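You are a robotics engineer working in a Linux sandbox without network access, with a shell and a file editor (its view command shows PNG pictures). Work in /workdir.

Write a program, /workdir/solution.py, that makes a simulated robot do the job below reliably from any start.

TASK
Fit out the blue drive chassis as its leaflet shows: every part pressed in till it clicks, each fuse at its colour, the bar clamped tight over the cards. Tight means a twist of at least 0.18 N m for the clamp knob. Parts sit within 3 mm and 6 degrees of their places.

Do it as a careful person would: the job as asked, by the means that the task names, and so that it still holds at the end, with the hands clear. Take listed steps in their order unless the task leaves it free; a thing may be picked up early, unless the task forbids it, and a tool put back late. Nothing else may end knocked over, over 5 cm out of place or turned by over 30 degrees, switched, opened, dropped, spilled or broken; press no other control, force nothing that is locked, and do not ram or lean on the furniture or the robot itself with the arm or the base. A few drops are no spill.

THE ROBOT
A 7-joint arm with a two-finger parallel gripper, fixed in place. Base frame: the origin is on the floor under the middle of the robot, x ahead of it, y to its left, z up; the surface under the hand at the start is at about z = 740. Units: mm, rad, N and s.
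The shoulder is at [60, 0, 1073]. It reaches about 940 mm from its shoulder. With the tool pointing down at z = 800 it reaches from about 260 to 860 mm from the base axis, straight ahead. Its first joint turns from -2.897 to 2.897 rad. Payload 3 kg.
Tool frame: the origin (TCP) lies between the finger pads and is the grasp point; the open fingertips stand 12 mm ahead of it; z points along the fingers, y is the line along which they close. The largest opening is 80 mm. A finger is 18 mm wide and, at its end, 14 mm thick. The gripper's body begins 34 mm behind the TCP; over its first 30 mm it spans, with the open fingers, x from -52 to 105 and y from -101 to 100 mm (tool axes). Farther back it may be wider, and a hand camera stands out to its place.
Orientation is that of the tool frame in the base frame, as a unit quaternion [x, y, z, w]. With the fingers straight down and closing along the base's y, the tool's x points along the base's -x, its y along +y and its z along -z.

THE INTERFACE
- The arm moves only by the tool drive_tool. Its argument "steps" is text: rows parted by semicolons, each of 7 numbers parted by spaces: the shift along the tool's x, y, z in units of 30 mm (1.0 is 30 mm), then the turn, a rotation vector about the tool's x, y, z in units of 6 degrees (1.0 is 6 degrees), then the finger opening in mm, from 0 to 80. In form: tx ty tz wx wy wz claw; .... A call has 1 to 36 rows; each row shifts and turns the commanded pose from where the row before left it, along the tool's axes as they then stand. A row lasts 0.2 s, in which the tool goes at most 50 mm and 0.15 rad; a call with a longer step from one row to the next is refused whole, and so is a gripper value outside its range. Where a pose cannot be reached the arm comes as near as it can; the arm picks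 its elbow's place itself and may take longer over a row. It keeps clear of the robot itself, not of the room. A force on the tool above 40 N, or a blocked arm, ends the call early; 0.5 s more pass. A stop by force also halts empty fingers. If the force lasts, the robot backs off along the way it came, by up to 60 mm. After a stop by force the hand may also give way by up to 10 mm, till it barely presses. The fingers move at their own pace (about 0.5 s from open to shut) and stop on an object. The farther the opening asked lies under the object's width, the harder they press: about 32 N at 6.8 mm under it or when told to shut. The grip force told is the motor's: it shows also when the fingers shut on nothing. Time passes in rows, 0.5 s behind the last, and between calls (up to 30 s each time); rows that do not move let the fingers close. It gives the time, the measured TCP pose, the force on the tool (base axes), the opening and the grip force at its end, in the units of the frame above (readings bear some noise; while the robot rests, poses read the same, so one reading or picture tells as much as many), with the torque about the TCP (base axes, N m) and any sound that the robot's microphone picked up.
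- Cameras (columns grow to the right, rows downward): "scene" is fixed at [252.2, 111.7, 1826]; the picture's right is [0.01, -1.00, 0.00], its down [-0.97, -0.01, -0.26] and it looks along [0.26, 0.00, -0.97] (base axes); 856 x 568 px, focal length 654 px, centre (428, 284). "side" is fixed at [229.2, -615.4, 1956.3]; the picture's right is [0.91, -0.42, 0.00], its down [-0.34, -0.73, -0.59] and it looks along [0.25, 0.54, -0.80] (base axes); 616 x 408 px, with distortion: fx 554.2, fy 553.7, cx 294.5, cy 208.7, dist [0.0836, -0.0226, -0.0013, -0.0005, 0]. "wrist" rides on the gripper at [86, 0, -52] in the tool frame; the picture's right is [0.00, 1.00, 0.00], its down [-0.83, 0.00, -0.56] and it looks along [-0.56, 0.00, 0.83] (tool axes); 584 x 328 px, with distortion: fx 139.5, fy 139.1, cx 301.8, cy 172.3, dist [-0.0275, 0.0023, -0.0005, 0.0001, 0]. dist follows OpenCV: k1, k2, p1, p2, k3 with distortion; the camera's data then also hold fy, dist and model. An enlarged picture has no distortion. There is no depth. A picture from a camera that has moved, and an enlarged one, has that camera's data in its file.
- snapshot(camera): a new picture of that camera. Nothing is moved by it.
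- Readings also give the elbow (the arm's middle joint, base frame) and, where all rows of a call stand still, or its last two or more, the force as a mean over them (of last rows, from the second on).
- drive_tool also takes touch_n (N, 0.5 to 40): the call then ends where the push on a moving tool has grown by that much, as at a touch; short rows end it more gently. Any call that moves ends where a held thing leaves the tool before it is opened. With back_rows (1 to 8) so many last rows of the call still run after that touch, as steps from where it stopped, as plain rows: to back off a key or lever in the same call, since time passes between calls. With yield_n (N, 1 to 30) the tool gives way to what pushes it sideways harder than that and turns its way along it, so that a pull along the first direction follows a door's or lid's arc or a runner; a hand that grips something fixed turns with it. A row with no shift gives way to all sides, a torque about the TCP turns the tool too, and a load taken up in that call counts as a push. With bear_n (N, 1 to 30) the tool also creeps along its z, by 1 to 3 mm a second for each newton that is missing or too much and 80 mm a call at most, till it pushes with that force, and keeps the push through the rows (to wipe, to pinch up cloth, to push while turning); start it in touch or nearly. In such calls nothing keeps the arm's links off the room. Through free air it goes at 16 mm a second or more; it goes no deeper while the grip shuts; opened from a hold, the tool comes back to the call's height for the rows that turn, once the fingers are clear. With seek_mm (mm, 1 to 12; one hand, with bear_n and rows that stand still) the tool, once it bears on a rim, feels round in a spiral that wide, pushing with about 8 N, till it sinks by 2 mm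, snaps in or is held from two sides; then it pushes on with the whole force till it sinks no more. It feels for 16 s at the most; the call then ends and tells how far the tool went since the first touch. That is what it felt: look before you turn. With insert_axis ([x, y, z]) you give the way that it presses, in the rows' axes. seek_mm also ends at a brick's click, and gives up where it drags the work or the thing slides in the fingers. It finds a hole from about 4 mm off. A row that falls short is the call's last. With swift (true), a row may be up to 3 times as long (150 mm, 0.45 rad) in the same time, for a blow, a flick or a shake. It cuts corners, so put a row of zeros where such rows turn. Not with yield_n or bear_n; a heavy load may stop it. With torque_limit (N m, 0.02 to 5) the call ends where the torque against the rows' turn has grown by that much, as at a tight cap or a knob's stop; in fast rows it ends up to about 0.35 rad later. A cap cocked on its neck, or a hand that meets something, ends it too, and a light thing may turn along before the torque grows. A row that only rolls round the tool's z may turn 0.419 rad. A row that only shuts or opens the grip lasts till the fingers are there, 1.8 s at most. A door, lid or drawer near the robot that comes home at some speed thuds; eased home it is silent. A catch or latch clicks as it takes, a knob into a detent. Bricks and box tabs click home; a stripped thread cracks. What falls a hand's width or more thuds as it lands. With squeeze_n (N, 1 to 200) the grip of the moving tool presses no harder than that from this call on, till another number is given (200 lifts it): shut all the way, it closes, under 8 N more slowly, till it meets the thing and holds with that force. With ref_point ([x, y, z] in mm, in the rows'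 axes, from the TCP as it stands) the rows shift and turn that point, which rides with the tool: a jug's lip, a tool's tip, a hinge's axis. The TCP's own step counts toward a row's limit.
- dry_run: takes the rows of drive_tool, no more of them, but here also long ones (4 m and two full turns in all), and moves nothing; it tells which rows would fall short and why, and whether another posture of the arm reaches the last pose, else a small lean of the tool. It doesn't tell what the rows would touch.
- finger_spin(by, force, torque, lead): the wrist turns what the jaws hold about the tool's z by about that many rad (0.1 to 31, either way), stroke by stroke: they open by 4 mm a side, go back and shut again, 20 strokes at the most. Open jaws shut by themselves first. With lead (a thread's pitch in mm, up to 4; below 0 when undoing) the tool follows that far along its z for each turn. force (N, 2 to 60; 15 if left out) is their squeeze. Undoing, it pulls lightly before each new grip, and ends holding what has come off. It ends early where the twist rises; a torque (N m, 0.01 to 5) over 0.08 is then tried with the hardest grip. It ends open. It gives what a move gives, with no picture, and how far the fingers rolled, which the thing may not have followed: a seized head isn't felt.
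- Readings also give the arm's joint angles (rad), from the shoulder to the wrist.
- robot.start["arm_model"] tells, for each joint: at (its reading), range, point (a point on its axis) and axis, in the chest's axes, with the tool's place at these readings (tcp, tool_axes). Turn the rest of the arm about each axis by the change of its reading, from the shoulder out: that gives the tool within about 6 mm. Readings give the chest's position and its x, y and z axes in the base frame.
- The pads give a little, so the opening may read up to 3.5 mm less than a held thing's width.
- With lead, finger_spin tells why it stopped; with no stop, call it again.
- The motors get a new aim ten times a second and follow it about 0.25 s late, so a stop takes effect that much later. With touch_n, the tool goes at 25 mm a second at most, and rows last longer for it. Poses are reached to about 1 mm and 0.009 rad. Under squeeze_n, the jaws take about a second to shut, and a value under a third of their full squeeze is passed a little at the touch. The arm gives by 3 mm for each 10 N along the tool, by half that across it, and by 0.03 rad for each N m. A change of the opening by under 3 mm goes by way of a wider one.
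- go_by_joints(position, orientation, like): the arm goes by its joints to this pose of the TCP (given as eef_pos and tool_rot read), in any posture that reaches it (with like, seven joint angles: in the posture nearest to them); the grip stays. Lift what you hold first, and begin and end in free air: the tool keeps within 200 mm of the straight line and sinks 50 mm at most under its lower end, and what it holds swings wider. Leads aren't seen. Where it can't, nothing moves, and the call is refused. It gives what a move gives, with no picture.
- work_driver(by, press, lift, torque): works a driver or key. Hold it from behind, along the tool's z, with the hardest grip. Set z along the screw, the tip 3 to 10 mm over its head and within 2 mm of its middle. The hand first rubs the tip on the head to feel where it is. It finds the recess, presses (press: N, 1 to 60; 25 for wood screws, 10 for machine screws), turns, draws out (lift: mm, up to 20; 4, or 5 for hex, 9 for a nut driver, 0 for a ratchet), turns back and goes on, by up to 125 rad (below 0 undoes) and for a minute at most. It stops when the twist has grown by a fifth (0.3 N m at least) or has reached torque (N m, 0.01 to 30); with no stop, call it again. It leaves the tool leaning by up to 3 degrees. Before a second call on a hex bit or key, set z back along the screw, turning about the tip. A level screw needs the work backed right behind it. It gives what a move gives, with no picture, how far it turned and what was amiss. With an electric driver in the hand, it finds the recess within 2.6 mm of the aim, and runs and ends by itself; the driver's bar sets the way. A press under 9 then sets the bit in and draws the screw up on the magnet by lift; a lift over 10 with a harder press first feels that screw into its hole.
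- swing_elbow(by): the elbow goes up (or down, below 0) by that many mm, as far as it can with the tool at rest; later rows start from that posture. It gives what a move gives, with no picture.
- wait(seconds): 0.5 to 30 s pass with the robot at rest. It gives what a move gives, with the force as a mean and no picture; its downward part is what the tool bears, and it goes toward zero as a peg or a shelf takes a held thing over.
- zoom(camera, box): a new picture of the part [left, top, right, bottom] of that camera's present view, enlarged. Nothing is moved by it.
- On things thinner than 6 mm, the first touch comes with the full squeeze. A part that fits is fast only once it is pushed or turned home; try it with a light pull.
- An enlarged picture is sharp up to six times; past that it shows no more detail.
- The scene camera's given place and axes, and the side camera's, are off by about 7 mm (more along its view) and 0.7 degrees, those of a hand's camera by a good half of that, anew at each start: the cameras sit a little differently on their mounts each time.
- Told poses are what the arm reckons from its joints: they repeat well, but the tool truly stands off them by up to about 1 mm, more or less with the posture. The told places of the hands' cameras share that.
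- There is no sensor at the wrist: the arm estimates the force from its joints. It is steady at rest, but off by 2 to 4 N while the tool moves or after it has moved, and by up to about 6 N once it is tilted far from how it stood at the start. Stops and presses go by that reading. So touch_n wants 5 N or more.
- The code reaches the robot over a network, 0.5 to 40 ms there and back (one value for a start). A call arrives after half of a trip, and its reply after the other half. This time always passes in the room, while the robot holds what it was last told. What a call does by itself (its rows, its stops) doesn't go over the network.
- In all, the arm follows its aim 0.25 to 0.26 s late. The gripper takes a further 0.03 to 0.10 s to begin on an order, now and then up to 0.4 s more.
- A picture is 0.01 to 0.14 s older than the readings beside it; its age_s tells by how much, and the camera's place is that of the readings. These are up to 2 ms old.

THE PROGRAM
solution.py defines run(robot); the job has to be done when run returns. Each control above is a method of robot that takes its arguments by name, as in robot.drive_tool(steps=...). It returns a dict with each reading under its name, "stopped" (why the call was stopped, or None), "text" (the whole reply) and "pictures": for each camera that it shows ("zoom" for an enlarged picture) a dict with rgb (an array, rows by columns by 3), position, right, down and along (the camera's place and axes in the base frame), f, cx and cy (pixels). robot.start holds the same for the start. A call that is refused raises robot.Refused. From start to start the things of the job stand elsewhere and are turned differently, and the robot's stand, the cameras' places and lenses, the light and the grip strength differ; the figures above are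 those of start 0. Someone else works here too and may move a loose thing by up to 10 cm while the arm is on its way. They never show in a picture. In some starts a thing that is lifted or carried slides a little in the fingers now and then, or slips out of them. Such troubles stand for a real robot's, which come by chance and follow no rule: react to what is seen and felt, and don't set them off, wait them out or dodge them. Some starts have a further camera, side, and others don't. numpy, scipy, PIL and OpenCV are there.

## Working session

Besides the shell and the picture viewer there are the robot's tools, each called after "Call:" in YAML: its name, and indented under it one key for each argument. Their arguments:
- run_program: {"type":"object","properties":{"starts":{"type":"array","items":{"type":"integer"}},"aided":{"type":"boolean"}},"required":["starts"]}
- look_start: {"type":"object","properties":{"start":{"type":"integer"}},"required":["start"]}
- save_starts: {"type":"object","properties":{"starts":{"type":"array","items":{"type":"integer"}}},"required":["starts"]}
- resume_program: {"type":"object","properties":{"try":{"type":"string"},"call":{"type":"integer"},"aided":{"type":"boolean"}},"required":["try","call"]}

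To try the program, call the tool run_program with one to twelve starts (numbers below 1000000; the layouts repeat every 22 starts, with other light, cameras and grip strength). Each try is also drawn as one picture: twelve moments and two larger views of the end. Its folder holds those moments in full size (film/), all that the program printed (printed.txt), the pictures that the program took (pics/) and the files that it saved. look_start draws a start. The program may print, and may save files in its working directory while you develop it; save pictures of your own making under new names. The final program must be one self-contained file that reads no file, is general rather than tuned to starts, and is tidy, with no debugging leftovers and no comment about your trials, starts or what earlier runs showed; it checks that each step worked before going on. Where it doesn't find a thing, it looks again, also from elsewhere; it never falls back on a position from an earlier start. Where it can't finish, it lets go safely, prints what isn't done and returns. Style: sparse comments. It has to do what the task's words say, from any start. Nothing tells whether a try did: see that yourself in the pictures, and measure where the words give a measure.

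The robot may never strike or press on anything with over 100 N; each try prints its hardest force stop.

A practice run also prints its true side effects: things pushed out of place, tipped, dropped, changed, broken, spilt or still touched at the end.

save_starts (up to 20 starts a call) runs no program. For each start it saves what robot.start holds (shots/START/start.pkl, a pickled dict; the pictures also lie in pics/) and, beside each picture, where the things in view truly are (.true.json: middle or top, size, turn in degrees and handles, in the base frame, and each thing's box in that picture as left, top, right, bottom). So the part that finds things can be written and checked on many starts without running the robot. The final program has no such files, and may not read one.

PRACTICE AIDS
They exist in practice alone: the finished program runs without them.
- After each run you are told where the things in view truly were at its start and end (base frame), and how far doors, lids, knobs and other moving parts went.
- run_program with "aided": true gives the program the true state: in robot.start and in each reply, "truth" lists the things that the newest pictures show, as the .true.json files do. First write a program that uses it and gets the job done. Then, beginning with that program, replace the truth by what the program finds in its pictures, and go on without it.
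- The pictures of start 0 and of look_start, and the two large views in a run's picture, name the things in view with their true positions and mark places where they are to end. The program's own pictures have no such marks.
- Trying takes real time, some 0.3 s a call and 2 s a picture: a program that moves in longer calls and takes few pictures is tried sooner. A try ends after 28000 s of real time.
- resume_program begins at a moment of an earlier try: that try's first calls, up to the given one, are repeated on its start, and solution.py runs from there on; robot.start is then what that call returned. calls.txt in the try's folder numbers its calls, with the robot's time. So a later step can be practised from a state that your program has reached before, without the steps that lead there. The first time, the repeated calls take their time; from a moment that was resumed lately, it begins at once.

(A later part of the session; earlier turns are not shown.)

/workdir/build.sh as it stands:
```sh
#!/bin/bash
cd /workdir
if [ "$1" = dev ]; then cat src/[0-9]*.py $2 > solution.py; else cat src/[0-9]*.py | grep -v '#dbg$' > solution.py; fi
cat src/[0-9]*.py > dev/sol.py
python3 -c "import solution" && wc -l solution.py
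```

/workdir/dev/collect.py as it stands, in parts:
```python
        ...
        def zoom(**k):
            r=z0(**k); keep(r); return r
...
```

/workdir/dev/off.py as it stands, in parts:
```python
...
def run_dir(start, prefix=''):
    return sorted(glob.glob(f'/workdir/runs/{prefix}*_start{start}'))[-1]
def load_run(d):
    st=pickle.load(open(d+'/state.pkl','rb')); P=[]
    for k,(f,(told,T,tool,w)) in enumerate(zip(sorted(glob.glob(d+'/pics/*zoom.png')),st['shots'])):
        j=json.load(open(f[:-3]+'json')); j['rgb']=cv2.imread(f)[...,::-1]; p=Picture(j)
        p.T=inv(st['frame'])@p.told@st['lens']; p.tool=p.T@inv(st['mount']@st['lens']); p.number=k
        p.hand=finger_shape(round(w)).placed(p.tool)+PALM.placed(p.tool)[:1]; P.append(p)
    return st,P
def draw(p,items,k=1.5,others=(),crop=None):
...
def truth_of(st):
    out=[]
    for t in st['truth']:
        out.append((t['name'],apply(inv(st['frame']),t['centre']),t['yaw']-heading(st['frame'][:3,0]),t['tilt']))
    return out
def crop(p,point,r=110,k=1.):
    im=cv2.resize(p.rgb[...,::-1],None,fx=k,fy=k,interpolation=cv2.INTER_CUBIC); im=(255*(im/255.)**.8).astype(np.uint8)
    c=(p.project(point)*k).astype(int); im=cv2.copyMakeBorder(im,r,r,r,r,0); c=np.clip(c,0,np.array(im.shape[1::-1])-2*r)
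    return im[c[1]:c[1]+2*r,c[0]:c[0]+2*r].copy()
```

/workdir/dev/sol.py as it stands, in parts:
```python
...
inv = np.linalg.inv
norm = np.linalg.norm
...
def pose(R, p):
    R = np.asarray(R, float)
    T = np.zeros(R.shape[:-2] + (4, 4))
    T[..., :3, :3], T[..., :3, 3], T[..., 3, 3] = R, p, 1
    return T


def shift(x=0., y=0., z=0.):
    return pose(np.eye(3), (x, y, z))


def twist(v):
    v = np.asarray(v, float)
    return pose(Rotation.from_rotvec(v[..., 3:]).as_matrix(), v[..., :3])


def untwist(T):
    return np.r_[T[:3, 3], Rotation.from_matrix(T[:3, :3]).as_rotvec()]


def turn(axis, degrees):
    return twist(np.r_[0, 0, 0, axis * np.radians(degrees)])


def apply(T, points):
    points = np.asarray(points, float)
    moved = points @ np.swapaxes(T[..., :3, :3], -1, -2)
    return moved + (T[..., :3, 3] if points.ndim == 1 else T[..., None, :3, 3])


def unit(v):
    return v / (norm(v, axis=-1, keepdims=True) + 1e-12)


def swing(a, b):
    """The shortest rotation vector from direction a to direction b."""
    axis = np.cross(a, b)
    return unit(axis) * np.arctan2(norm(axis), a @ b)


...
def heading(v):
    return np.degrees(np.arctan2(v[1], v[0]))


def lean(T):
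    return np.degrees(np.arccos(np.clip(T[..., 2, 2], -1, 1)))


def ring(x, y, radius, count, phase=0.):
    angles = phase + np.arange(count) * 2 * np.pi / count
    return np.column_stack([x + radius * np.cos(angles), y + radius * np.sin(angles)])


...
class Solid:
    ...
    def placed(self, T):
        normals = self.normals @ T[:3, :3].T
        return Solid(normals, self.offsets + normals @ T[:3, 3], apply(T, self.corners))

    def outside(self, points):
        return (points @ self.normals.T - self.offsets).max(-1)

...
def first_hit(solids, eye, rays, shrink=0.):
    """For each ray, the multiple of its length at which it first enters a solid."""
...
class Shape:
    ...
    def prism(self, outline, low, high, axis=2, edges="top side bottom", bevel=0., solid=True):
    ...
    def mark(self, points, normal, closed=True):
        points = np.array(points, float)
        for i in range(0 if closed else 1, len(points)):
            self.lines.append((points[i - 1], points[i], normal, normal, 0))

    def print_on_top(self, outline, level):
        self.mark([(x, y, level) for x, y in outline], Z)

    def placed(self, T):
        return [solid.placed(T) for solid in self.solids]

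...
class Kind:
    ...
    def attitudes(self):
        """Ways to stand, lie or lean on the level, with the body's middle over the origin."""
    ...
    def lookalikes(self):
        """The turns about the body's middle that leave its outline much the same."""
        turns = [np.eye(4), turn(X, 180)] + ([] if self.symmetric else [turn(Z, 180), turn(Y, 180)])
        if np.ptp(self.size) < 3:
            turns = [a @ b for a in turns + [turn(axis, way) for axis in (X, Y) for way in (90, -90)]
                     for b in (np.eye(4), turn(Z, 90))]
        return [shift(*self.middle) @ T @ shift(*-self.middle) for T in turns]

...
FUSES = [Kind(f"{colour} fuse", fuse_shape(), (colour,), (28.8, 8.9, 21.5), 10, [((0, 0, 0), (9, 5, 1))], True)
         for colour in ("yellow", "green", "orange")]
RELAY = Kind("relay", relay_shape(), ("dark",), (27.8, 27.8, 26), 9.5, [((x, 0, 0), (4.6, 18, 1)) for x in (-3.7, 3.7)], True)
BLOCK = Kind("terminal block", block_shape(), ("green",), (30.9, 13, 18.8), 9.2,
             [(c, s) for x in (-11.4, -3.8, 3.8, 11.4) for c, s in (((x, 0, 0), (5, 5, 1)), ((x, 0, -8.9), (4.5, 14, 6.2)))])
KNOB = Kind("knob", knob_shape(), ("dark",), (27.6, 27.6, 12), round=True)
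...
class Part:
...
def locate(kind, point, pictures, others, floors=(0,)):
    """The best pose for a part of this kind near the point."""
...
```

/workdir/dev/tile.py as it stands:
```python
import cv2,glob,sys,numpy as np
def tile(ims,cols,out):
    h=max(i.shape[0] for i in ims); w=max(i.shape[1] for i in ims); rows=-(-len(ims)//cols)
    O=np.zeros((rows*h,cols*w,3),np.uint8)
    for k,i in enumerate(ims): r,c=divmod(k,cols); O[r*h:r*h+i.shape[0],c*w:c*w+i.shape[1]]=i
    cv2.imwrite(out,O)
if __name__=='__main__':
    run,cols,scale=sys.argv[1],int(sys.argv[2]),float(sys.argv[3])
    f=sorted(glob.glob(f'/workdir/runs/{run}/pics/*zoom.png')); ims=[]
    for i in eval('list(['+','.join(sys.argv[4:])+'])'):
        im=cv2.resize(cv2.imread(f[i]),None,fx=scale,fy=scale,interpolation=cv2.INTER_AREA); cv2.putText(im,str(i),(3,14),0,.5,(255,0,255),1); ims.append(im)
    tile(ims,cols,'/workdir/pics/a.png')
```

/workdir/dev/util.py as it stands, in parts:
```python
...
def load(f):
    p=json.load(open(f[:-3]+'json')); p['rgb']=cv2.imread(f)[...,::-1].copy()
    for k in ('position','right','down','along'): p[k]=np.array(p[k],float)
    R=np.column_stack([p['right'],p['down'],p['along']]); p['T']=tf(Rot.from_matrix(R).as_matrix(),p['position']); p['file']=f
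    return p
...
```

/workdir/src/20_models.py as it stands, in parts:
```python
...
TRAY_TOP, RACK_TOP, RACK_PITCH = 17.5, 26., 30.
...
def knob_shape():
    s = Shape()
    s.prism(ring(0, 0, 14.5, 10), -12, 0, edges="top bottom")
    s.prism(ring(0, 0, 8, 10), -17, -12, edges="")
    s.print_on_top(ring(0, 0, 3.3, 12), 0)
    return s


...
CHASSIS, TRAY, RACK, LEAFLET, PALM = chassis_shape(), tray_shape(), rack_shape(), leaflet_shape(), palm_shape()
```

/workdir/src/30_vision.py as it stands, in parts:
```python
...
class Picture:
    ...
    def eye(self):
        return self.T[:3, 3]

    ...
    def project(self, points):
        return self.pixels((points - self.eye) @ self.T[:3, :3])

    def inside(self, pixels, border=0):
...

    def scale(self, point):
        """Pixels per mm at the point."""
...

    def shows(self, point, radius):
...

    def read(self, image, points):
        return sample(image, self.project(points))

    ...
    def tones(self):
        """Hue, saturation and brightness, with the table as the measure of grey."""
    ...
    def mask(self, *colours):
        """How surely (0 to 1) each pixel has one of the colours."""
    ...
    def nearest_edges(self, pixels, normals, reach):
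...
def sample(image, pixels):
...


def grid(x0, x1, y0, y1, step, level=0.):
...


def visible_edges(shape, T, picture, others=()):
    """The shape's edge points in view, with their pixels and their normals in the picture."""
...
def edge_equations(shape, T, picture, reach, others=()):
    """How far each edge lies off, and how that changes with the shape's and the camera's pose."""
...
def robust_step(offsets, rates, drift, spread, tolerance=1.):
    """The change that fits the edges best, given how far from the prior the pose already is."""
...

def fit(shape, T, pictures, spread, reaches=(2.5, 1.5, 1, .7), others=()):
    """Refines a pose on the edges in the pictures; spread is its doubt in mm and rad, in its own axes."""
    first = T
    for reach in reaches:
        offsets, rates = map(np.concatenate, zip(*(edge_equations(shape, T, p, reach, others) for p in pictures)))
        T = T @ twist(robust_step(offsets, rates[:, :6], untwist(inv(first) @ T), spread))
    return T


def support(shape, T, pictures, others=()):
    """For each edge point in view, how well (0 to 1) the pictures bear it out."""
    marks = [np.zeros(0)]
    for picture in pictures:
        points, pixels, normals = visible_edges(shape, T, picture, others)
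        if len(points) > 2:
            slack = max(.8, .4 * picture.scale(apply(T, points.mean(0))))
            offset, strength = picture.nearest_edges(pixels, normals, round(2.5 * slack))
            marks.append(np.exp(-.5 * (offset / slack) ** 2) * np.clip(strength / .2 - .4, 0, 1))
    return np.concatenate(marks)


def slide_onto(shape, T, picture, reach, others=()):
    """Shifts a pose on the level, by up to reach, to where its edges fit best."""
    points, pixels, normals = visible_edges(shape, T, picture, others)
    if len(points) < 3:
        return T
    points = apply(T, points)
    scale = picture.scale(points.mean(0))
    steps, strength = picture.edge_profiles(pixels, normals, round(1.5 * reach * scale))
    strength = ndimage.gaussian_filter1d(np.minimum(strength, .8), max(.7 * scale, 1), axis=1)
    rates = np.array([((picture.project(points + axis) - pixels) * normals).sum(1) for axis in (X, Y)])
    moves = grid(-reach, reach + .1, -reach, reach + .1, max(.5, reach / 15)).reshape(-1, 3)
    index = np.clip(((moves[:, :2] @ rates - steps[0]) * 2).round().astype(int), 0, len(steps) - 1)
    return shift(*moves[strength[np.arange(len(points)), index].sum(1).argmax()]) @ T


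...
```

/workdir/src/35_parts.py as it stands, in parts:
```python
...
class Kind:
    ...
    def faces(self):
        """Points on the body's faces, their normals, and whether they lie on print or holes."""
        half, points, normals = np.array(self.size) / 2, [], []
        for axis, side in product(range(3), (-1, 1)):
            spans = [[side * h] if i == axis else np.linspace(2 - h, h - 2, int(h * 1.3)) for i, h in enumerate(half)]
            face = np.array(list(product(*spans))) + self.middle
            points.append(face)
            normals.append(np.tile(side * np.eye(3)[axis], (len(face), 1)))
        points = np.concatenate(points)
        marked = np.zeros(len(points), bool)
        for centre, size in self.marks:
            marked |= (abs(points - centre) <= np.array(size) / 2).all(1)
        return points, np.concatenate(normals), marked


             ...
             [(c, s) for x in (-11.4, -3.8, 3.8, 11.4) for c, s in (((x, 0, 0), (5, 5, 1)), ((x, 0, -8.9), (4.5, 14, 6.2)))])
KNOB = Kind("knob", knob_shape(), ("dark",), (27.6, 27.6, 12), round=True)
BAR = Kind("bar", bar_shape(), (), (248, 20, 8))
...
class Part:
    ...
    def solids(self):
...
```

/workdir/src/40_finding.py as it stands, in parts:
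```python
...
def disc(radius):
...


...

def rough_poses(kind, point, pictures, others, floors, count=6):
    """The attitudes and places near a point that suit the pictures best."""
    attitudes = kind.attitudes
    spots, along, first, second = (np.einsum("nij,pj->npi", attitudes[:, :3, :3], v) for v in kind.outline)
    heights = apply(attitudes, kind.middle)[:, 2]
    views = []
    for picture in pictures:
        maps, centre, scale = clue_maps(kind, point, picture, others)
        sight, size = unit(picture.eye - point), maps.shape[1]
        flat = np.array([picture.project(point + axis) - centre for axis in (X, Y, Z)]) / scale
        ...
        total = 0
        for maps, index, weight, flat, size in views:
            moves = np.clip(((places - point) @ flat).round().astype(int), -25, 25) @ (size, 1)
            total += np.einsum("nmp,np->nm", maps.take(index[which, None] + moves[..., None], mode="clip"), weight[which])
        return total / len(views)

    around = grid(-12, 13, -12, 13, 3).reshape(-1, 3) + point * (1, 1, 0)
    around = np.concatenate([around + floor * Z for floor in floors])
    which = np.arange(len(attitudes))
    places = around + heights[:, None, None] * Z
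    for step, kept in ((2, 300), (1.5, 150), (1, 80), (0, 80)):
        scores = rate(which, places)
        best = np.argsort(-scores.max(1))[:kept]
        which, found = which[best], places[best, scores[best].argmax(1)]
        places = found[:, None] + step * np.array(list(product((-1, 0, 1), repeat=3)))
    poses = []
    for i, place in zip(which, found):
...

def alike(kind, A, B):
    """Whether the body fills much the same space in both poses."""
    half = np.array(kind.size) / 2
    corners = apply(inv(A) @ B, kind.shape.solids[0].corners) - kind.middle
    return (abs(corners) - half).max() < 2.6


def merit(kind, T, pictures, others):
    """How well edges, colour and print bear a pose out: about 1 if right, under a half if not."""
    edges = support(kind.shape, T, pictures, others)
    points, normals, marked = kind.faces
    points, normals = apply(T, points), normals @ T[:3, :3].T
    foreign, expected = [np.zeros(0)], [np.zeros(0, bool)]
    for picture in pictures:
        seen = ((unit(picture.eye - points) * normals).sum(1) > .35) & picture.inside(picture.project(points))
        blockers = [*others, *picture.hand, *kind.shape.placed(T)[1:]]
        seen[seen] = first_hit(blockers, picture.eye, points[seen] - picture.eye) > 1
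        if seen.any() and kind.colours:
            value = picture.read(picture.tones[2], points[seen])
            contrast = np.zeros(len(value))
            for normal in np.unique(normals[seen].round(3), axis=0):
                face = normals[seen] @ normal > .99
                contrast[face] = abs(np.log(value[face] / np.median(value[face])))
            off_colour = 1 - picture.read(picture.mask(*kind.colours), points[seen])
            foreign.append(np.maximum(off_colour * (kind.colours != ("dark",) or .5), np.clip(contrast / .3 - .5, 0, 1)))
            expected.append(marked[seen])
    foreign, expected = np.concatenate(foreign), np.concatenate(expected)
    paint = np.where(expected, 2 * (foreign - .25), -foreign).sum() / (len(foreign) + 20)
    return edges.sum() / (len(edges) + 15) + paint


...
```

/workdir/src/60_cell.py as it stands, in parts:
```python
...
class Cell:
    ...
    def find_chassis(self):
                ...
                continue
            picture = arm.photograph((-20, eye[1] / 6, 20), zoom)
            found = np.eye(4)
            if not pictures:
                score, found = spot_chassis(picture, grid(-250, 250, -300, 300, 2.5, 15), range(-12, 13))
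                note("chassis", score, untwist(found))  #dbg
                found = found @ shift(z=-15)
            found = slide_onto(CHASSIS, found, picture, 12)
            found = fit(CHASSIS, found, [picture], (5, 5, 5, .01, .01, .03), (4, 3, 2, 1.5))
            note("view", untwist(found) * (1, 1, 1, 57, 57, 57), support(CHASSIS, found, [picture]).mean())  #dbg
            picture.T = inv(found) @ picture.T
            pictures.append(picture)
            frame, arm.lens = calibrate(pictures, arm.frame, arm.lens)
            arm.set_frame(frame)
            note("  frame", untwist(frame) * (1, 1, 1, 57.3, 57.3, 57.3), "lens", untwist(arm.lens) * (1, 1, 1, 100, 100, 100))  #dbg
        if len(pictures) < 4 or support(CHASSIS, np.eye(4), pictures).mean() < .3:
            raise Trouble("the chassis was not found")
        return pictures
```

```bash
cd /workdir/dev; python3 - <<'E'
from off import *
for s in (0,2,4,5,14,12,19):
    d=run_dir(s,'01[123]'); st,P=load_run(d)
    ages=[json.load(open(f)).get('age_s') for f in sorted(glob.glob(d+'/pics/*zoom.json'))]
    print(s,'age',min(ages),max(ages),'lens',untwist(st['lens'])*(1,1,1,57.3,57.3,57.3))
    out=[]
    for p in P:
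        if len(visible_edges(CHASSIS,np.eye(4),p)[0])>350:
            T=fit(CHASSIS,np.eye(4),[p],(3,3,.3,.001,.001,.01),(4,3,2,1,1)); out.append(f"{p.number}:{T[0,3]:.1f},{T[1,3]:.1f}")
    print('  ',' '.join(out))
E
```

```text
0 age 0.014 0.047 lens [-5.03 -1.   -0.26  0.35  0.19  0.18]
   0:-0.2,0.1 1:0.0,0.1 2:-0.2,0.0 3:-0.0,-0.0 4:-0.0,-0.0 5:0.3,-0.3 11:-0.0,-0.3 12:-0.2,-0.1 13:-0.2,-0.0 14:0.2,-0.2 39:-0.2,0.2 40:-0.1,0.0
2 age 0.073 0.105 lens [-2.47 -1.85 -4.43 -0.06  0.08  0.01]
   0:-0.1,-0.0 1:-0.3,-0.5 2:-0.2,-0.1 3:-0.2,0.2 4:0.0,-1.2 5:0.1,0.0 11:-1.3,-1.2 12:0.7,-1.7 13:1.4,-1.1 14:0.4,-0.8 34:-0.9,-0.1 36:0.9,0.1 37:-1.1,1.0 40:1.3,-0.5
4 age 0.107 0.138 lens [-1.65 -0.96  0.81  0.19  0.59 -0.14]
   0:0.0,-0.1 1:-0.1,-0.1 2:-0.0,0.2 3:0.1,0.3 4:0.1,-0.8 5:0.1,-0.0 11:-0.9,-1.3 12:-1.1,-1.6 13:2.0,-0.5 14:1.2,-0.9 31:-1.0,-0.3 38:-0.5,1.6 39:-0.6,1.3
5 age 0.068 0.1 lens [-3.48 -0.12  8.99 -0.21  0.17 -0.73]
   0:1.3,-0.0 1:-0.2,-0.7 2:0.1,0.1 3:0.1,-0.2 4:-0.0,-2.2 5:-0.0,-0.0 11:0.4,0.3 12:0.7,0.5 13:1.2,-0.2 14:1.8,-2.0 38:-1.8,-0.3 39:-0.4,1.4
14 age 0.014 0.045 lens [-4.59  1.67  5.36 -0.09  0.46 -0.27]
   0:-0.4,-0.1 1:0.0,0.1 2:0.1,-0.0 3:0.1,0.0 4:-0.0,-0.0 5:0.0,-0.0 11:-0.8,-0.6 12:-1.0,-1.1 13:0.6,-0.3 14:0.6,-0.6 37:-0.7,-0.2 40:0.0,0.3 44:1.2,-0.2
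12 age 0.013 0.046 lens [ 1.97 -6.25  1.44  0.41  0.16  0.06]
   0:0.0,0.1 1:0.0,0.0 2:0.3,0.1 3:-0.1,-0.0 4:0.0,-0.4 5:0.2,-0.5 11:0.1,0.2 12:0.1,-0.2 13:0.1,0.5 14:0.2,0.1 39:-0.2,-0.5
19 age 0.085 0.117 lens [ 0.39  0.47  2.21 -0.48 -0.15 -0.06]
   0:0.6,0.3 1:-0.0,-0.2 2:0.0,0.1 3:-0.0,-0.0 4:0.6,-1.0 5:0.1,-0.3 11:-0.0,0.3 12:-0.9,-0.9 13:0.5,-0.3 14:-1.0,0.0 35:0.1,-0.0 36:-0.8,-1.1 40:-0.7,-0.2
```

```bash
cd /workdir/dev; cat > t_loc.py <<'E'
from off import *
import sys
from multiprocessing import Pool
F=pickle.load(open('fix.pkl','rb'))
K={k.name:k for k in FUSES+[RELAY,BLOCK,KNOB]}; K['clamp knob']=KNOB
def views(P,c,n=3):
    Q=[]
    for p in sorted([p for p in P if p.shows(c,22)],key=lambda p:-p.scale(c)):
        if all(norm(swing(unit(p.eye-c),unit(q.eye-c)))>.25 for q in Q) and len(Q)<n: Q.append(p)
    return Q
def one(s):
    rng=np.random.default_rng(s); out=[]
    st,P=load_run(run_dir(s,'01[123]')); others=CHASSIS.solids+TRAY.placed(F[s]['tray'])+LEAFLET.placed(F[s]['leaflet'])
    for n,c,yaw,tilt in truth_of(st):
        if n not in K: continue
        k=K[n]; Q=views(P,c); t=time.time()
        pt=c+rng.uniform(-5,5,3)
        fl=(0,) if TRAY.placed(F[s]['tray'])[0].outside(c*(1,1,0)+5*Z)>10 else (0,TRAY_TOP,TRAY_TOP-k.sink)
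        r=locate(k,pt,Q,others,fl); dt=time.time()-t
        cor=k.shape.corners; mid=apply(r.T,(cor.min(0)+cor.max(0))/2)
        dy=(heading(r.T[:3,1])-yaw+90)%180-90 if abs(r.T[2,1])<.9 else np.nan
        if k.round: dy=(dy+18)%36-18
        alt=None
        if 'green' in k.colours: alt=locate(BLOCK if k is not BLOCK else FUSES[1],pt,Q,others,fl).merit
        out.append((s,n,c,norm(mid-c),lean(r.T)-tilt,dy,r.merit,r.margin,alt,dt,r.T))
    return out
if __name__=='__main__':
    R=sum(Pool(2).map(one,range(22)),[]); pickle.dump(R,open('loc.pkl','wb'))
    for n in K:
        r=[x for x in R if x[1]==n]
        if r: print(n,len(r),'err',np.percentile([x[3] for x in r],[50,90]),'merit',np.percentile([x[6] for x in r],[0,10,50]),'margin',np.percentile([x[7] for x in r],[0,10,50]),'alt',np.percentile([x[8] or 0 for x in r],[50,100]),'t',np.mean([x[9] for x in r]).round(2))
    for x in R:
        if x[3]>3 or abs(x[4])>6 or abs(x[5])>6 or (x[8] or -1)>x[6]-.1: print(x[0],x[1],x[2],np.array([*x[3:8],x[8] or 0]))
E
OMP_NUM_THREADS=1 OPENBLAS_NUM_THREADS=1 timeout 570 python3 t_loc.py
```

```text
yellow fuse 22 err [1.87 2.48] merit [0.56 0.69 0.85] margin [0.16 0.2  0.33] alt [0. 0.] t 0.72
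green fuse 22 err [1.83 2.48] merit [0.4  0.73 0.8 ] margin [0.07 0.17 0.22] alt [0.15 0.29] t 0.52
orange fuse 22 err [1.89 2.55] merit [0.45 0.56 0.79] margin [0.06 0.14 0.23] alt [0. 0.] t 0.53
relay 44 err [1.71 2.61] merit [0.12 0.71 0.86] margin [0.02 0.07 0.09] alt [0. 0.] t 0.73
terminal block 88 err [1.74 2.43] merit [0.59 0.95 1.09] margin [0.13 0.27 0.39] alt [0.3  0.47] t 0.46
clamp knob 22 err [1.76 2.59] merit [0.23 0.35 0.52] margin [0.02 0.03 0.06] alt [0. 0.] t 0.31
2 terminal block [ 107.12 -252.48   13.72] [3.19 2.21 0.89 0.88 0.29 0.31]
5 yellow fuse [-101.96 -265.58   24.48] [3.07 0.62 0.54 0.69 0.28 0.  ]
5 orange fuse [ -67.57 -173.06    5.6 ] [ 3.04 -1.26   nan  0.57  0.06  0.  ]
5 clamp knob [-240.31  107.59   10.25] [  2.33 174.96   1.77   0.32   0.07   0.  ]
6 clamp knob [108.07 290.98   9.33] [ 0.75  0.4  -8.45  0.48  0.06  0.  ]
9 relay [  21.55 -169.67   17.69] [  6.1   50.89 -88.58   0.12   0.02   0.  ]
11 terminal block [ 128.65 -316.25   14.32] [ 4.1   0.17 -0.17  0.8   0.32  0.31]
13 relay [-134.4  -379.02   14.93] [ 1.27  8.94 -0.22  0.54  0.05  0.  ]
```

```bash
cd /workdir/dev; cat > v_loc.py <<'E'
from t_loc import *
R=pickle.load(open('loc.pkl','rb')); ims=[]
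for x in eval(sys.argv[1]):
    st,P=load_run(run_dir(x[0],'01[123]')); print(x[0],x[1],x[2],np.array(x[3:8]))
    for p in views(P,x[2]):
        a=crop(p,x[2],85,1.6); b=draw(p,[(K[x[1]].shape,x[-1])],1.6,CHASSIS.solids,(x[2],85)); ims+=[a,b]
tile(ims,6,'../pics/a.png')
E
python3 v_loc.py "[x for x in R if (x[0] in (5,6,0) and 'knob' in x[1]) or (x[1]=='relay' and x[6]<.58) or (x[1]=='green fuse' and x[6]<.5)]"
```

```text
0 clamp knob [-174.2   325.5     7.57] [1.84 3.33 0.22 0.47 0.05]
5 green fuse [-229.65 -177.6     5.76] [ 1.77 -0.81   nan  0.4   0.07]
5 clamp knob [-240.31  107.59   10.25] [  2.33 174.96   1.77   0.32   0.07]
6 clamp knob [108.07 290.98   9.33] [ 0.75  0.4  -8.45  0.48  0.06]
9 relay [  21.55 -169.67   17.69] [  6.1   50.89 -88.58   0.12   0.02]
13 relay [-134.4  -379.02   14.93] [ 1.27  8.94 -0.22  0.54  0.05]
```

View /workdir/pics/a.png

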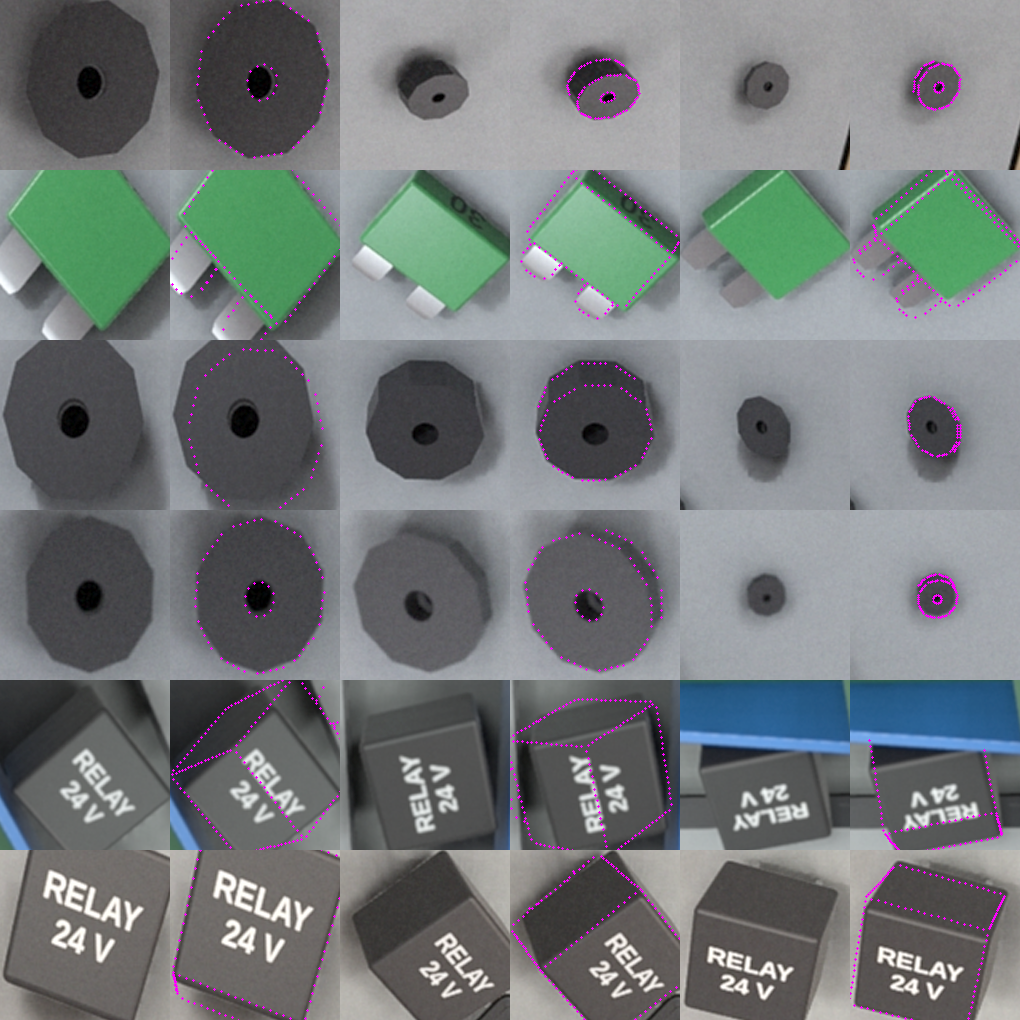

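```bash
cd /workdir && python3 - <<'E'
s=open('src/30_vision.py').read()
a=s.index('def fit(shape'); b=s.index('def support(')
s=s[:a]+'''def fit(shape, T, pictures, spread, reaches=(2.5, 1.5, 1, .7), others=()):
    """Refines a pose on the edges in the pictures; spread is its doubt in mm and rad, in its own axes.

    Several pictures may each be off by a little. Returns the pose, and the pose as each one shows it.
    """
    first, count = T, len(pictures)
    play, doubt = np.zeros((count, 3)), np.r_[spread, np.full(3 * count, .6 if count > 1 else .01)]
    for reach in reaches:
        offsets, rates = [], []
        for i, picture in enumerate(pictures):
            offset, rate = edge_equations(shape, T @ shift(*play[i]), picture, reach, others)
            offsets.append(offset)
            rates.append(np.hstack([rate[:, :6], np.kron(np.eye(count)[i], rate[:, :3])]))
        drift = np.r_[untwist(inv(first) @ T), play.ravel()]
        step = robust_step(np.concatenate(offsets), np.concatenate(rates), drift, doubt)
        T, play = T @ twist(step[:6]), play + step[6:].reshape(-1, 3)
    return T, [T @ shift(*own) for own in play]


'''+s[b:]
a=s.index('def support('); b=s.index('def slide_onto')
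s=s[:a]+'''def support(shape, T, picture, others=()):
    """For each edge point in view, how well (0 to 1) the picture bears it out."""
    points, pixels, normals = visible_edges(shape, T, picture, others)
    if len(points) < 3:
        return np.zeros(0)
    slack = max(.8, .4 * picture.scale(apply(T, points.mean(0))))
    offset, strength = picture.nearest_edges(pixels, normals, round(2.5 * slack))
    return np.exp(-.5 * (offset / slack) ** 2) * np.clip(strength / .2 - .4, 0, 1)


def agreement(shape, poses, pictures, others=()):
    marks = np.concatenate([support(shape, T, picture, others) for T, picture in zip(poses, pictures)])
    return marks.sum() / (len(marks) + 15)


'''+s[b:]
open('src/30_vision.py','w').write(s)

s=open('src/40_finding.py').read()
a=s.index('def merit(')
s=s[:a]+'''def paintwork(kind, poses, pictures, others):
    """Above zero where print and holes show as expected, below it where the faces look wrong."""
    total, count = 0, 20
    for T, picture in zip(poses, pictures):
        points, normals, marked = kind.faces
        points, blockers = apply(T, points), [*others, *picture.hand, *kind.shape.placed(T)[1:]]
        seen = (unit(picture.eye - points) @ T[:3, :3] * normals).sum(1) > .35
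        seen &= picture.inside(picture.project(points))
        seen[seen] = first_hit(blockers, picture.eye, points[seen] - picture.eye) > 1
        for normal in np.unique(normals[seen], axis=0):
            face = seen & (normals @ normal > 0)
            value = picture.read(picture.tones[2], points[face])
            foreign = np.clip(abs(np.log(value / np.median(value))) / .3 - .5, 0, 1)
            if kind.colours:
                missing = 1 - picture.read(picture.mask(*kind.colours), points[face])
                foreign = np.maximum(foreign, missing * (.4 if "dark" in kind.colours else 1))
            total += np.where(marked[face], 2 * (foreign - .25), -foreign).sum()
            count += face.sum()
    return total / count


def refine(kind, T, pictures, others, spread=(2, 2, 2, .12, .12, .12), reaches=(2.5, 1.8, 1.2, .8, .7)):
    """The part fitted from a near pose. Its merit is about 0.8 if it is right, and under 0.4 if not."""
    T, poses = fit(kind.shape, T, pictures, spread, reaches, others)
    return Part(kind, T, agreement(kind.shape, poses, pictures, others) + paintwork(kind, poses, pictures, others))


def locate(kind, point, pictures, others, floors=(0,)):
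    """The best pose for a part of this kind near the point, and its lead over the lookalikes."""
    def rank(part):
        misfit = abs(apply(part.T, kind.shape.corners)[:, 2].min() - np.array(floors)).min()
        return part.merit + .04 * (abs(part.T[2, :3]).max() > .997) - .03 * np.clip(misfit - 1.5, 0, 4)

    best = max((refine(kind, T, pictures, others) for T in rough_poses(kind, point, pictures, others, floors)), key=rank)
    flips = [refine(kind, best.T @ turned, pictures, others, reaches=(1.5, 1, .7)) for turned in kind.lookalikes]
    flips.sort(key=rank, reverse=True)
    return flips[0], rank(flips[0]) - rank(flips[1])


'''
s=s.replace('''def rough_poses(kind, point, pictures, others, floors, count=6):
    """The attitudes and places near a point that suit the pictures best."""''','''def rough_poses(kind, point, pictures, others, floors):
    """The poses near a point that suit the pictures best: some upright, some lying, some leaning."""''')
a=s.index('    which = np.arange(len(attitudes))'); b=s.index('def alike')
s=s[:a]+'''    upright, level = attitudes[:, 2, 2] > .999, abs(attitudes[:, 2, :3]).max(1) > .999
    poses = []
    for group, count in ((upright, 2), (level & ~upright, 5), (~level, 9)):
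        which = np.flatnonzero(group)
        places = around + heights[which, None, None] * Z
        for step, kept in ((2, 200), (1.5, 100), (1, 50), (0, 50)):
            scores = rate(which, places)
            best = np.argsort(-scores.max(1))[:kept]
            which, found = which[best], places[best, scores[best].argmax(1)]
            places = found[:, None] + step * np.array(list(product((-1, 0, 1), repeat=3)))
        for i, place in zip(which, found):
            T = shift(*place - heights[i] * Z) @ attitudes[i]
            if len(poses) < count and not any(alike(kind, T, other) for other in poses):
                poses.append(T)
    return poses


'''+s[b:]
s+='''def hull(pictures, images, points, fixed):
    """At each point, the mean of the images over the pictures that see it, and how many do."""
    total, count = 0, 0
    for picture, image in zip(pictures, images):
        pixels = picture.project(points)
        seen = picture.inside(pixels, 2) & ((points - picture.eye) @ picture.T[:3, 2] < sample(depths(picture, fixed), pixels / 2) + 2)
        total, count = total + seen * sample(image, pixels), count + seen
    return total / np.maximum(count, 1), count


def depths(picture, solids):
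    """The distance along the view to the nearest solid, for every second pixel."""
    key = tuple(id(solid) for solid in solids)
    if picture.masks.get("solids") != key:
        pixels = grid(0, picture.size[0], 0, picture.size[1], 2)[..., :2].swapaxes(0, 1)
        rays = np.dstack([(pixels - picture.centre) / picture.f, np.ones(pixels.shape[:2])]) @ picture.T[:3, :3].T
        depth = np.minimum(first_hit([*solids, *picture.hand], picture.eye, rays.reshape(-1, 3)), 2000)
        picture.masks.update(solids=key, depths=depth.reshape(pixels.shape[:2]).astype(np.float32))
    return picture.masks["depths"]


def blobs(colour, pictures, area, levels, fixed):
    """Part-sized patches of a colour that the pictures agree on, as (strength, point), the best first."""
    images = [cv2.morphologyEx(p.mask(colour), cv2.MORPH_CLOSE, disc(3 * p.f / p.eye[2])) for p in pictures]
    layers = []
    for level in levels:
        mean, count = hull(pictures, images, area + level * Z, fixed)
        layer = (mean ** 2 * np.minimum(count, 2) / 2).astype(np.float32)
        layers.append(cv2.GaussianBlur(layer, (0, 0), 1.7))
    layers = np.array(layers)
    flat = ndimage.gaussian_filter(layers.max(0) + layers.mean(0), 1) / 2
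    strength = flat - 1.2 * ndimage.gaussian_filter(flat, 9)
    peaks = np.argwhere((strength == ndimage.maximum_filter(strength, 9)) & (strength > .06))
    found = [(strength[i, j], area[i, j] + Z * np.average(levels, weights=layers[:, i, j] ** 2)) for i, j in peaks]
    return sorted(found, key=lambda blob: -blob[0])


'''
open('src/40_finding.py','w').write(s)
s=open('src/60_cell.py').read()
s=s.replace("found = fit(CHASSIS, found, [picture], (5, 5, 5, .01, .01, .03), (4, 3, 2, 1.5))","found, _ = fit(CHASSIS, found, [picture], (5, 5, 5, .01, .01, .03), (4, 3, 2, 1.5))")
s=s.replace("support(CHASSIS, found, [picture]).mean()","support(CHASSIS, found, picture).mean()")
s=s.replace("support(CHASSIS, np.eye(4), pictures).mean() < .3","agreement(CHASSIS, [np.eye(4)] * len(pictures), pictures) < .3")
open('src/60_cell.py','w').write(s)
s=open('dev/t_loc.py').read()
s=s.replace("r=locate(k,pt,Q,others,fl);","r,mg=locate(k,pt,Q,others,fl);").replace("others,fl).merit","others,fl)[0].merit").replace("r.margin","mg")
open('dev/t_loc.py','w').write(s)
E
./build.sh dev >/dev/null; cd dev; export OMP_NUM_THREADS=1 OPENBLAS_NUM_THREADS=1; timeout 400 python3 t_loc.py
cat > t_blob.py <<'E'
from t_loc import *
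C={'relay':'dark','clamp knob':'dark','terminal block':'green','green fuse':'green','yellow fuse':'yellow','orange fuse':'orange','main card':'red','axis card':'blue'}
for s in range(22):
    st,P=load_run(run_dir(s,'01[123]')); Q=P[:15]; fixed=CHASSIS.solids+TRAY.placed(F[s]['tray'])+LEAFLET.placed(F[s]['leaflet'])
    area=grid(-400,290,-520,420,3); t=time.time(); tr=truth_of(st); line=[]
    for col in ('dark','green','yellow','orange','red','blue'):
        B=blobs(col,Q,area,(4,11,18,25,32) if col not in ('red','blue') else (74,80,86),fixed); o=[]
        for v,p in B:
            d=[norm((c-p)[:2]) for n,c,_,_ in tr if C.get(n)==col]
            o.append(f"{min(d):.0f}" if min(d)<16 else f"({v*100:.0f}:{p[0]:.0f},{p[1]:.0f})")
        last=max([i for i,x in enumerate(o) if x[0]!='(']+[0]); n=sum(x[0]!='(' for x in o)
        miss=[c for nn,c,_,_ in tr if C.get(nn)==col and not any(norm((c-p)[:2])<16 for v,p in B)]
        line.append(f"{col[0]}:{' '.join(o[:last+1])}+{len(o)-last-1}"+(f" MISS{miss}" if miss else ''))
    print(s,' | '.join(line),round(time.time()-t,1))
E
timeout 170 python3 t_blob.py
```

```text
yellow fuse 22 err [1.76 2.35] merit [0.62 0.79 0.92] margin [0.17 0.25 0.37] alt [0. 0.] t 0.79
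green fuse 22 err [1.86 2.67] merit [0.64 0.78 0.83] margin [0.13 0.19 0.23] alt [0.18 0.36] t 0.61
orange fuse 22 err [1.77 2.39] merit [0.44 0.65 0.82] margin [0.06 0.15 0.25] alt [0. 0.] t 0.65
relay 44 err [1.73 2.57] merit [0.22 0.81 0.92] margin [0.03 0.07 0.09] alt [0. 0.] t 0.87
terminal block 88 err [1.74 2.35] merit [0.8  1.08 1.13] margin [0.26 0.39 0.48] alt [0.37 0.54] t 0.58
clamp knob 22 err [1.6  2.46] merit [0.31 0.49 0.62] margin [0.02 0.05 0.09] alt [0. 0.] t 0.4
5 green fuse [-229.65 -177.6     5.76] [ 3.22 -0.56   nan  0.64  0.13  0.18]
5 terminal block [-287.59 -239.74   15.72] [3.42 0.7  0.79 1.17 0.63 0.45]
5 terminal block [-239.84 -256.47   15.64] [3.18 0.85 1.19 1.09 0.57 0.42]
5 clamp knob [-240.31  107.59   10.25] [  3.13 177.61   2.4    0.37   0.12   0.  ]
7 orange fuse [ -66.08 -174.56    3.12] [ 3.3  -0.29   nan  0.75  0.06  0.  ]
9 relay [  21.55 -169.67   17.69] [ 1.66  2.89 16.4   0.22  0.03  0.  ]
14 relay [  23.63 -171.82   20.04] [3.09 0.05 0.03 0.8  0.1  0.  ]
0 d:1 8 (55:-154,164) (49:-133,-454) (47:137,-100) 8+51 | g:6 1 3 4 2+33 | y:(59:-28,125) 1+0 | o:(58:-28,71) 3+2 | r:2+0 | b:2 7 7 4+14 2.4
1 d:(62:-208,215) 4 (59:-136,-454) 6 11+58 | g:3 1 1 3 (51:140,-133) 2+27 | y:3+1 | o:(59:-28,71) 6+2 | r:8+0 | b:2 8 6 7+15 2.1
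2 d:(75:-175,131) 5 (61:-133,-454) 3 13+60 | g:4 2 7 11 4+31 | y:(58:-28,122) 3+0 | o:(58:-28,71) 2+3 | r:6+0 | b:5 5 3 10+13 2.2
3 d:(70:-205,236) 2 4 8+60 | g:5 2 2 2 4+26 | y:(59:-28,125) 3+0 | o:2+3 | r:12+0 | b:7 6 (49:44,-430) (38:32,-508) 16 (34:50,101) 4+14 2.2
4 d:(72:-97,218) 4 9 12+56 | g:3 5 2 7 3+32 | y:(59:-25,125) 1+0 | o:4+3 | r:4+0 | b:6 3 5 9+15 2.2
5 d:4 (73:-196,32) 13 8+60 | g:4 3 4 3 (47:134,-136) 5+33 | y:(59:-25,125) 3+0 | o:4+3 | r:4+0 | b:2 3 (48:44,-436) (43:-118,230) (38:68,92) (37:65,128) (36:26,-511) (35:77,-91) (34:80,-133) 10+8 MISS[array([-103.53,  220.46,   50.3 ])] 2.2
6 d:(75:-199,89) 6 8 (49:-127,311) 9+52 | g:5 1 2 4 3+34 | y:(60:-28,125) 2+0 | o:(58:-28,71) 2+2 | r:2+0 | b:8 4 5 (48:44,-433) 13+14 2.1
7 d:6 (66:140,275) 8 9+60 | g:2 1 2 4 3+33 | y:(60:-28,125) 1+0 | o:(59:-28,71) 6+2 | r:16+0 | b:7 (48:47,-433) 9 16+16 MISS[array([-91.2 , 288.45,  47.57])] 2.1
8 d:5 (66:26,191) 3 9+60 | g:1 3 2 1 3+28 | y:(58:-28,122) 2+0 | o:(58:-28,71) 0+2 | r:6+0 | b:4 2 5 3+14 2.3
9 d:(68:-241,71) 8 5 (49:137,-130) 11+50 | g:1 3 10 (52:137,-169) 4 (46:-85,128) 1+29 | y:(56:-28,125) 2+0 | o:(57:-28,71) 1+1 | r:6+0 | b:6 5 8 5+12 2.2
10 d:7 (68:74,215) 5 (51:-178,287) 5+48 | g:2 4 4 3 (43:-85,125) (38:-82,53) (37:-82,11) (36:-82,83) (36:-82,-130) (35:131,-148) 3+25 | y:(59:-28,122) 2+0 | o:5+3 | r:4+0 | b:4 6 1 4+15 2.2
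11 d:(74:-250,194) 5 9 8 10+67 | g:1 3 2 1 3+28 | y:(59:-25,125) 2+0 | o:7+3 | r:6+0 | b:5 9 10 9+15 2.2
12 d:(72:-67,182) 4 1 (62:-136,-454) 9+60 | g:4 1 2 4 2+28 | y:5+1 | o:5+3 | r:8+0 | b:7 7 4 5+15 2.2
13 d:(74:-268,71) (63:-139,-451) 9 7 (45:131,-133) (44:-55,221) (41:137,71) (41:-55,-436) (39:-28,-436) (38:-61,125) (35:-55,-16) 3+41 | g:5 1 8 2 (52:131,-175) 3+33 | y:(57:-28,125) 2+0 | o:(57:-28,71) 1+2 | r:5+0 | b:6 7 5 7+15 2.3
14 d:6 10+60 MISS[array([  23.63, -171.82,   20.04])] | g:1 1 3 4 (46:-82,131) (40:131,-118) (38:-82,53) (38:-82,83) 7+26 | y:(58:-25,125) 2+0 | o:8+3 | r:5+0 | b:2 8 1 0+16 2.2
15 d:3 (69:47,242) 4 (48:137,-100) (48:-58,-13) 8+53 | g:3 2 1 6 (49:140,-133) (45:-82,131) (44:143,83) (44:140,-67) (38:-82,53) (37:-82,11) (36:-82,83) (35:-82,-127) (34:59,14) (32:59,-16) (29:80,125) (29:-82,-31) 2+17 | y:(59:-28,125) 2+0 | o:(58:-25,71) 2+3 | r:7+0 | b:7 8 5 7+17 2.2
16 d:3 8 (60:-241,131) (57:-136,-454) 9+54 | g:5 5 1 0 5+26 | y:(59:-28,125) 1+0 | o:(58:-28,71) 2+2 | r:4+0 | b:4 2 3 2+16 2.2
17 d:(75:-229,107) 0 6 9+61 | g:4 2 4 1 1+27 | y:(59:-28,125) 2+0 | o:(58:-25,71) 1+2 | r:8+0 | b:3 (48:47,-433) (38:29,-508) (35:50,101) 5 7 9+13 2.2
18 d:1 (65:-127,176) 8 (60:-136,-454) 5+51 | g:4 1 3 3 (49:-139,-436) (48:137,-67) (47:137,-133) (46:-85,128) 2+22 | y:(58:-25,125) 3+0 | o:(58:-28,71) 2+2 | r:6+0 | b:4 4 6 5+14 2.3
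19 d:3 (59:-250,128) 4 11+49 | g:1 2 4 (48:137,-148) (46:-82,131) (45:140,65) 3 (39:-82,53) (38:-82,11) (37:-82,83) (37:-82,-127) 5+25 | y:(59:-28,125) 3+0 | o:(57:-28,71) 5+1 | r:2+0 | b:5 12 5 3+13 2.2
20 d:2 (68:11,293) 13 8+62 | g:5 3 1 2 2+27 | y:8+1 | o:6+2 | r:4+0 | b:3 2 14 (49:44,-430) (37:32,-508) 16+14 2.3
21 d:(68:-229,71) (60:-136,-454) (56:-28,350) 7 15 (48:-28,317) 8 (46:137,-97) 16+51 | g:7 1 2 3 4+26 | y:(59:-25,125) 2+0 | o:7+3 | r:2+0 | b:4 5 4 6+17 2.1
```

```bash
cd /workdir && python3 - <<'E'
s=open('src/35_parts.py').read()
s=s.replace('''        points = np.concatenate(points)
        marked =''','''        points, normals = np.concatenate(points), np.concatenate(normals)
        flush = abs(self.shape.solids[0].outside(points - 1.5 * normals) + 1.5) < .6
        points, normals = points[flush], normals[flush]
        marked =''').replace("return points, np.concatenate(normals), marked","return points, normals, marked")
s=s.replace('''(27.6, 27.6, 12), round=True)''','''(27.6, 27.6, 12), 0, [((0, 0, 0), (5.5, 5.5, 1))], round=True)''')
open('src/35_parts.py','w').write(s)
s=open('src/20_models.py').read()
s=s.replace('''    s.prism(ring(0, 0, 8, 10), -17, -12, edges="")
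    s.print_on_top(ring(0, 0, 3.3, 12), 0)
''','''    s.prism(ring(0, 0, 8, 10), -17, -12, edges="bottom")
    s.print_on_top(ring(0, 0, 3, 12), 0)
    s.mark([(x, y, -17) for x, y in ring(0, 0, 3, 12)], -Z)
''')
open('src/20_models.py','w').write(s)
E
./build.sh dev >/dev/null; cd dev; python3 - <<'E'
from t_loc import *
ims=[]
for s,name,i in ((9,'relay',1),(5,'clamp knob',0),(3,'clamp knob',0),(7,'orange fuse',0)):
    st,P=load_run(run_dir(s,'01[123]')); others=CHASSIS.solids+TRAY.placed(F[s]['tray'])+LEAFLET.placed(F[s]['leaflet'])
    n,c,yaw,tilt=[x for x in truth_of(st) if x[0]==name][i]; k=K[n]; Q=views(P,c)
    cor=k.shape.corners; T=shift(*c)@turn(Z,yaw-90)@shift(*-(cor.min(0)+cor.max(0))/2)
    for T0 in ([T] if tilt<5 else [])+rough_poses(k,c,Q,others,(0,))[:3]:
        T1,ps=fit(k.shape,T0,Q,(2,2,2,.12,.12,.12),(2.5,1.8,1.2,.8,.7),others)
        print(s,tw(T0),tw(T1),round(agreement(k.shape,ps,Q,others),2),round(paintwork(k,ps,Q,others),2))
    r,mg=locate(k,c,Q,others); print('  ->',tw(r.T),r.merit,mg)
    for p in Q: ims+=[crop(p,c,105,1.3),draw(p,[(k.shape,r.T)],1.3,others,(c,105))]
tile(ims,6,'../pics/a.png')
E
```

```text
9 [  21.55 -169.67   35.44    0.      0.    102.97] [  21.45 -168.75   36.31    0.38   -0.57  102.83] 0.76 0.07
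9 [  21.55 -170.67   34.5     0.      0.    120.01] [  21.62 -170.62   34.39   -2.8    -1.21  119.89] 0.3 -0.09
9 [  21.55 -169.67   36.      0.      0.    110.01] [  21.44 -168.75   36.36    0.38   -0.6   102.89] 0.77 0.07
9 [   7.83 -176.11   17.4    15.69  -89.01   15.69] [   8.21 -176.22   18.39   18.37  -90.23   17.83] 0.24 -0.33
  -> [  21.45 -168.68   36.46    0.35   -0.53  102.83] 0.8338229813201028 0.11524894577473033
5 [-240.31  107.59   18.75    0.      0.    135.14] [-239.63  106.96   17.2    -2.5    -0.22  134.97] 0.39 -0.05
5 [-240.31  107.59   15.      0.      0.     30.  ] [-239.91  106.81   13.81   -1.9     0.87   28.95] 0.55 0.0
5 [-238.81  105.59   -1.5   180.01    0.      0.  ] [-239.67  105.23   -0.57  175.9    -5.12   -0.53] 0.35 -0.0
5 [-238.31  104.09   -4.5   179.33   15.69    0.  ] [-239.25  104.22   -5.18 -178.23  -13.16    2.48] 0.25 -0.01
  -> [-239.85  106.67   13.34   -2.26    0.85   28.52] 0.5391232519046588 0.08093721723861524
3 [ 131.09  310.13   15.71   -0.     -0.   -103.01] [ 131.76  309.86   16.9    -0.42   -0.01 -102.79] 0.81 -0.02
3 [132.09 309.13  15.     0.     0.    10.  ] [131.85 309.84  16.81  -0.13   0.32   5.6 ] 0.81 0.0
3 [ 134.79  311.13   11.   -110.41  -29.58 -110.41] [ 134.87  311.15   11.19 -110.98  -29.75 -109.51] 0.39 -0.25
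3 [ 135.23  309.18   11.5  -116.41  -20.53 -116.41] [ 135.25  308.59   12.08 -110.48  -18.08 -119.18] 0.4 -0.23
  -> [131.75 309.81  17.    -0.17   0.31   5.23] 0.8118444375927857 0.24515417968578246
7 [ -68.58 -162.56   30.5     0.      0.      0.  ] [ -68.71 -163.09   30.46    0.46   -2.58    0.56] 0.33 -0.28
7 [ -68.08 -163.06   29.5     0.      0.    170.01] [ -68.57 -163.46   29.08   -2.97    0.9   176.23] 0.32 -0.25
7 [ -68.08 -158.81    5.45    0.    127.29  127.29] [ -67.81 -158.2     5.8    -1.47  126.99  127.08] 0.78 -0.03
  -> [ -67.8  -158.15    5.92   -1.44  126.82  127.2 ] 0.7559198945574821 0.07272309066751714
```

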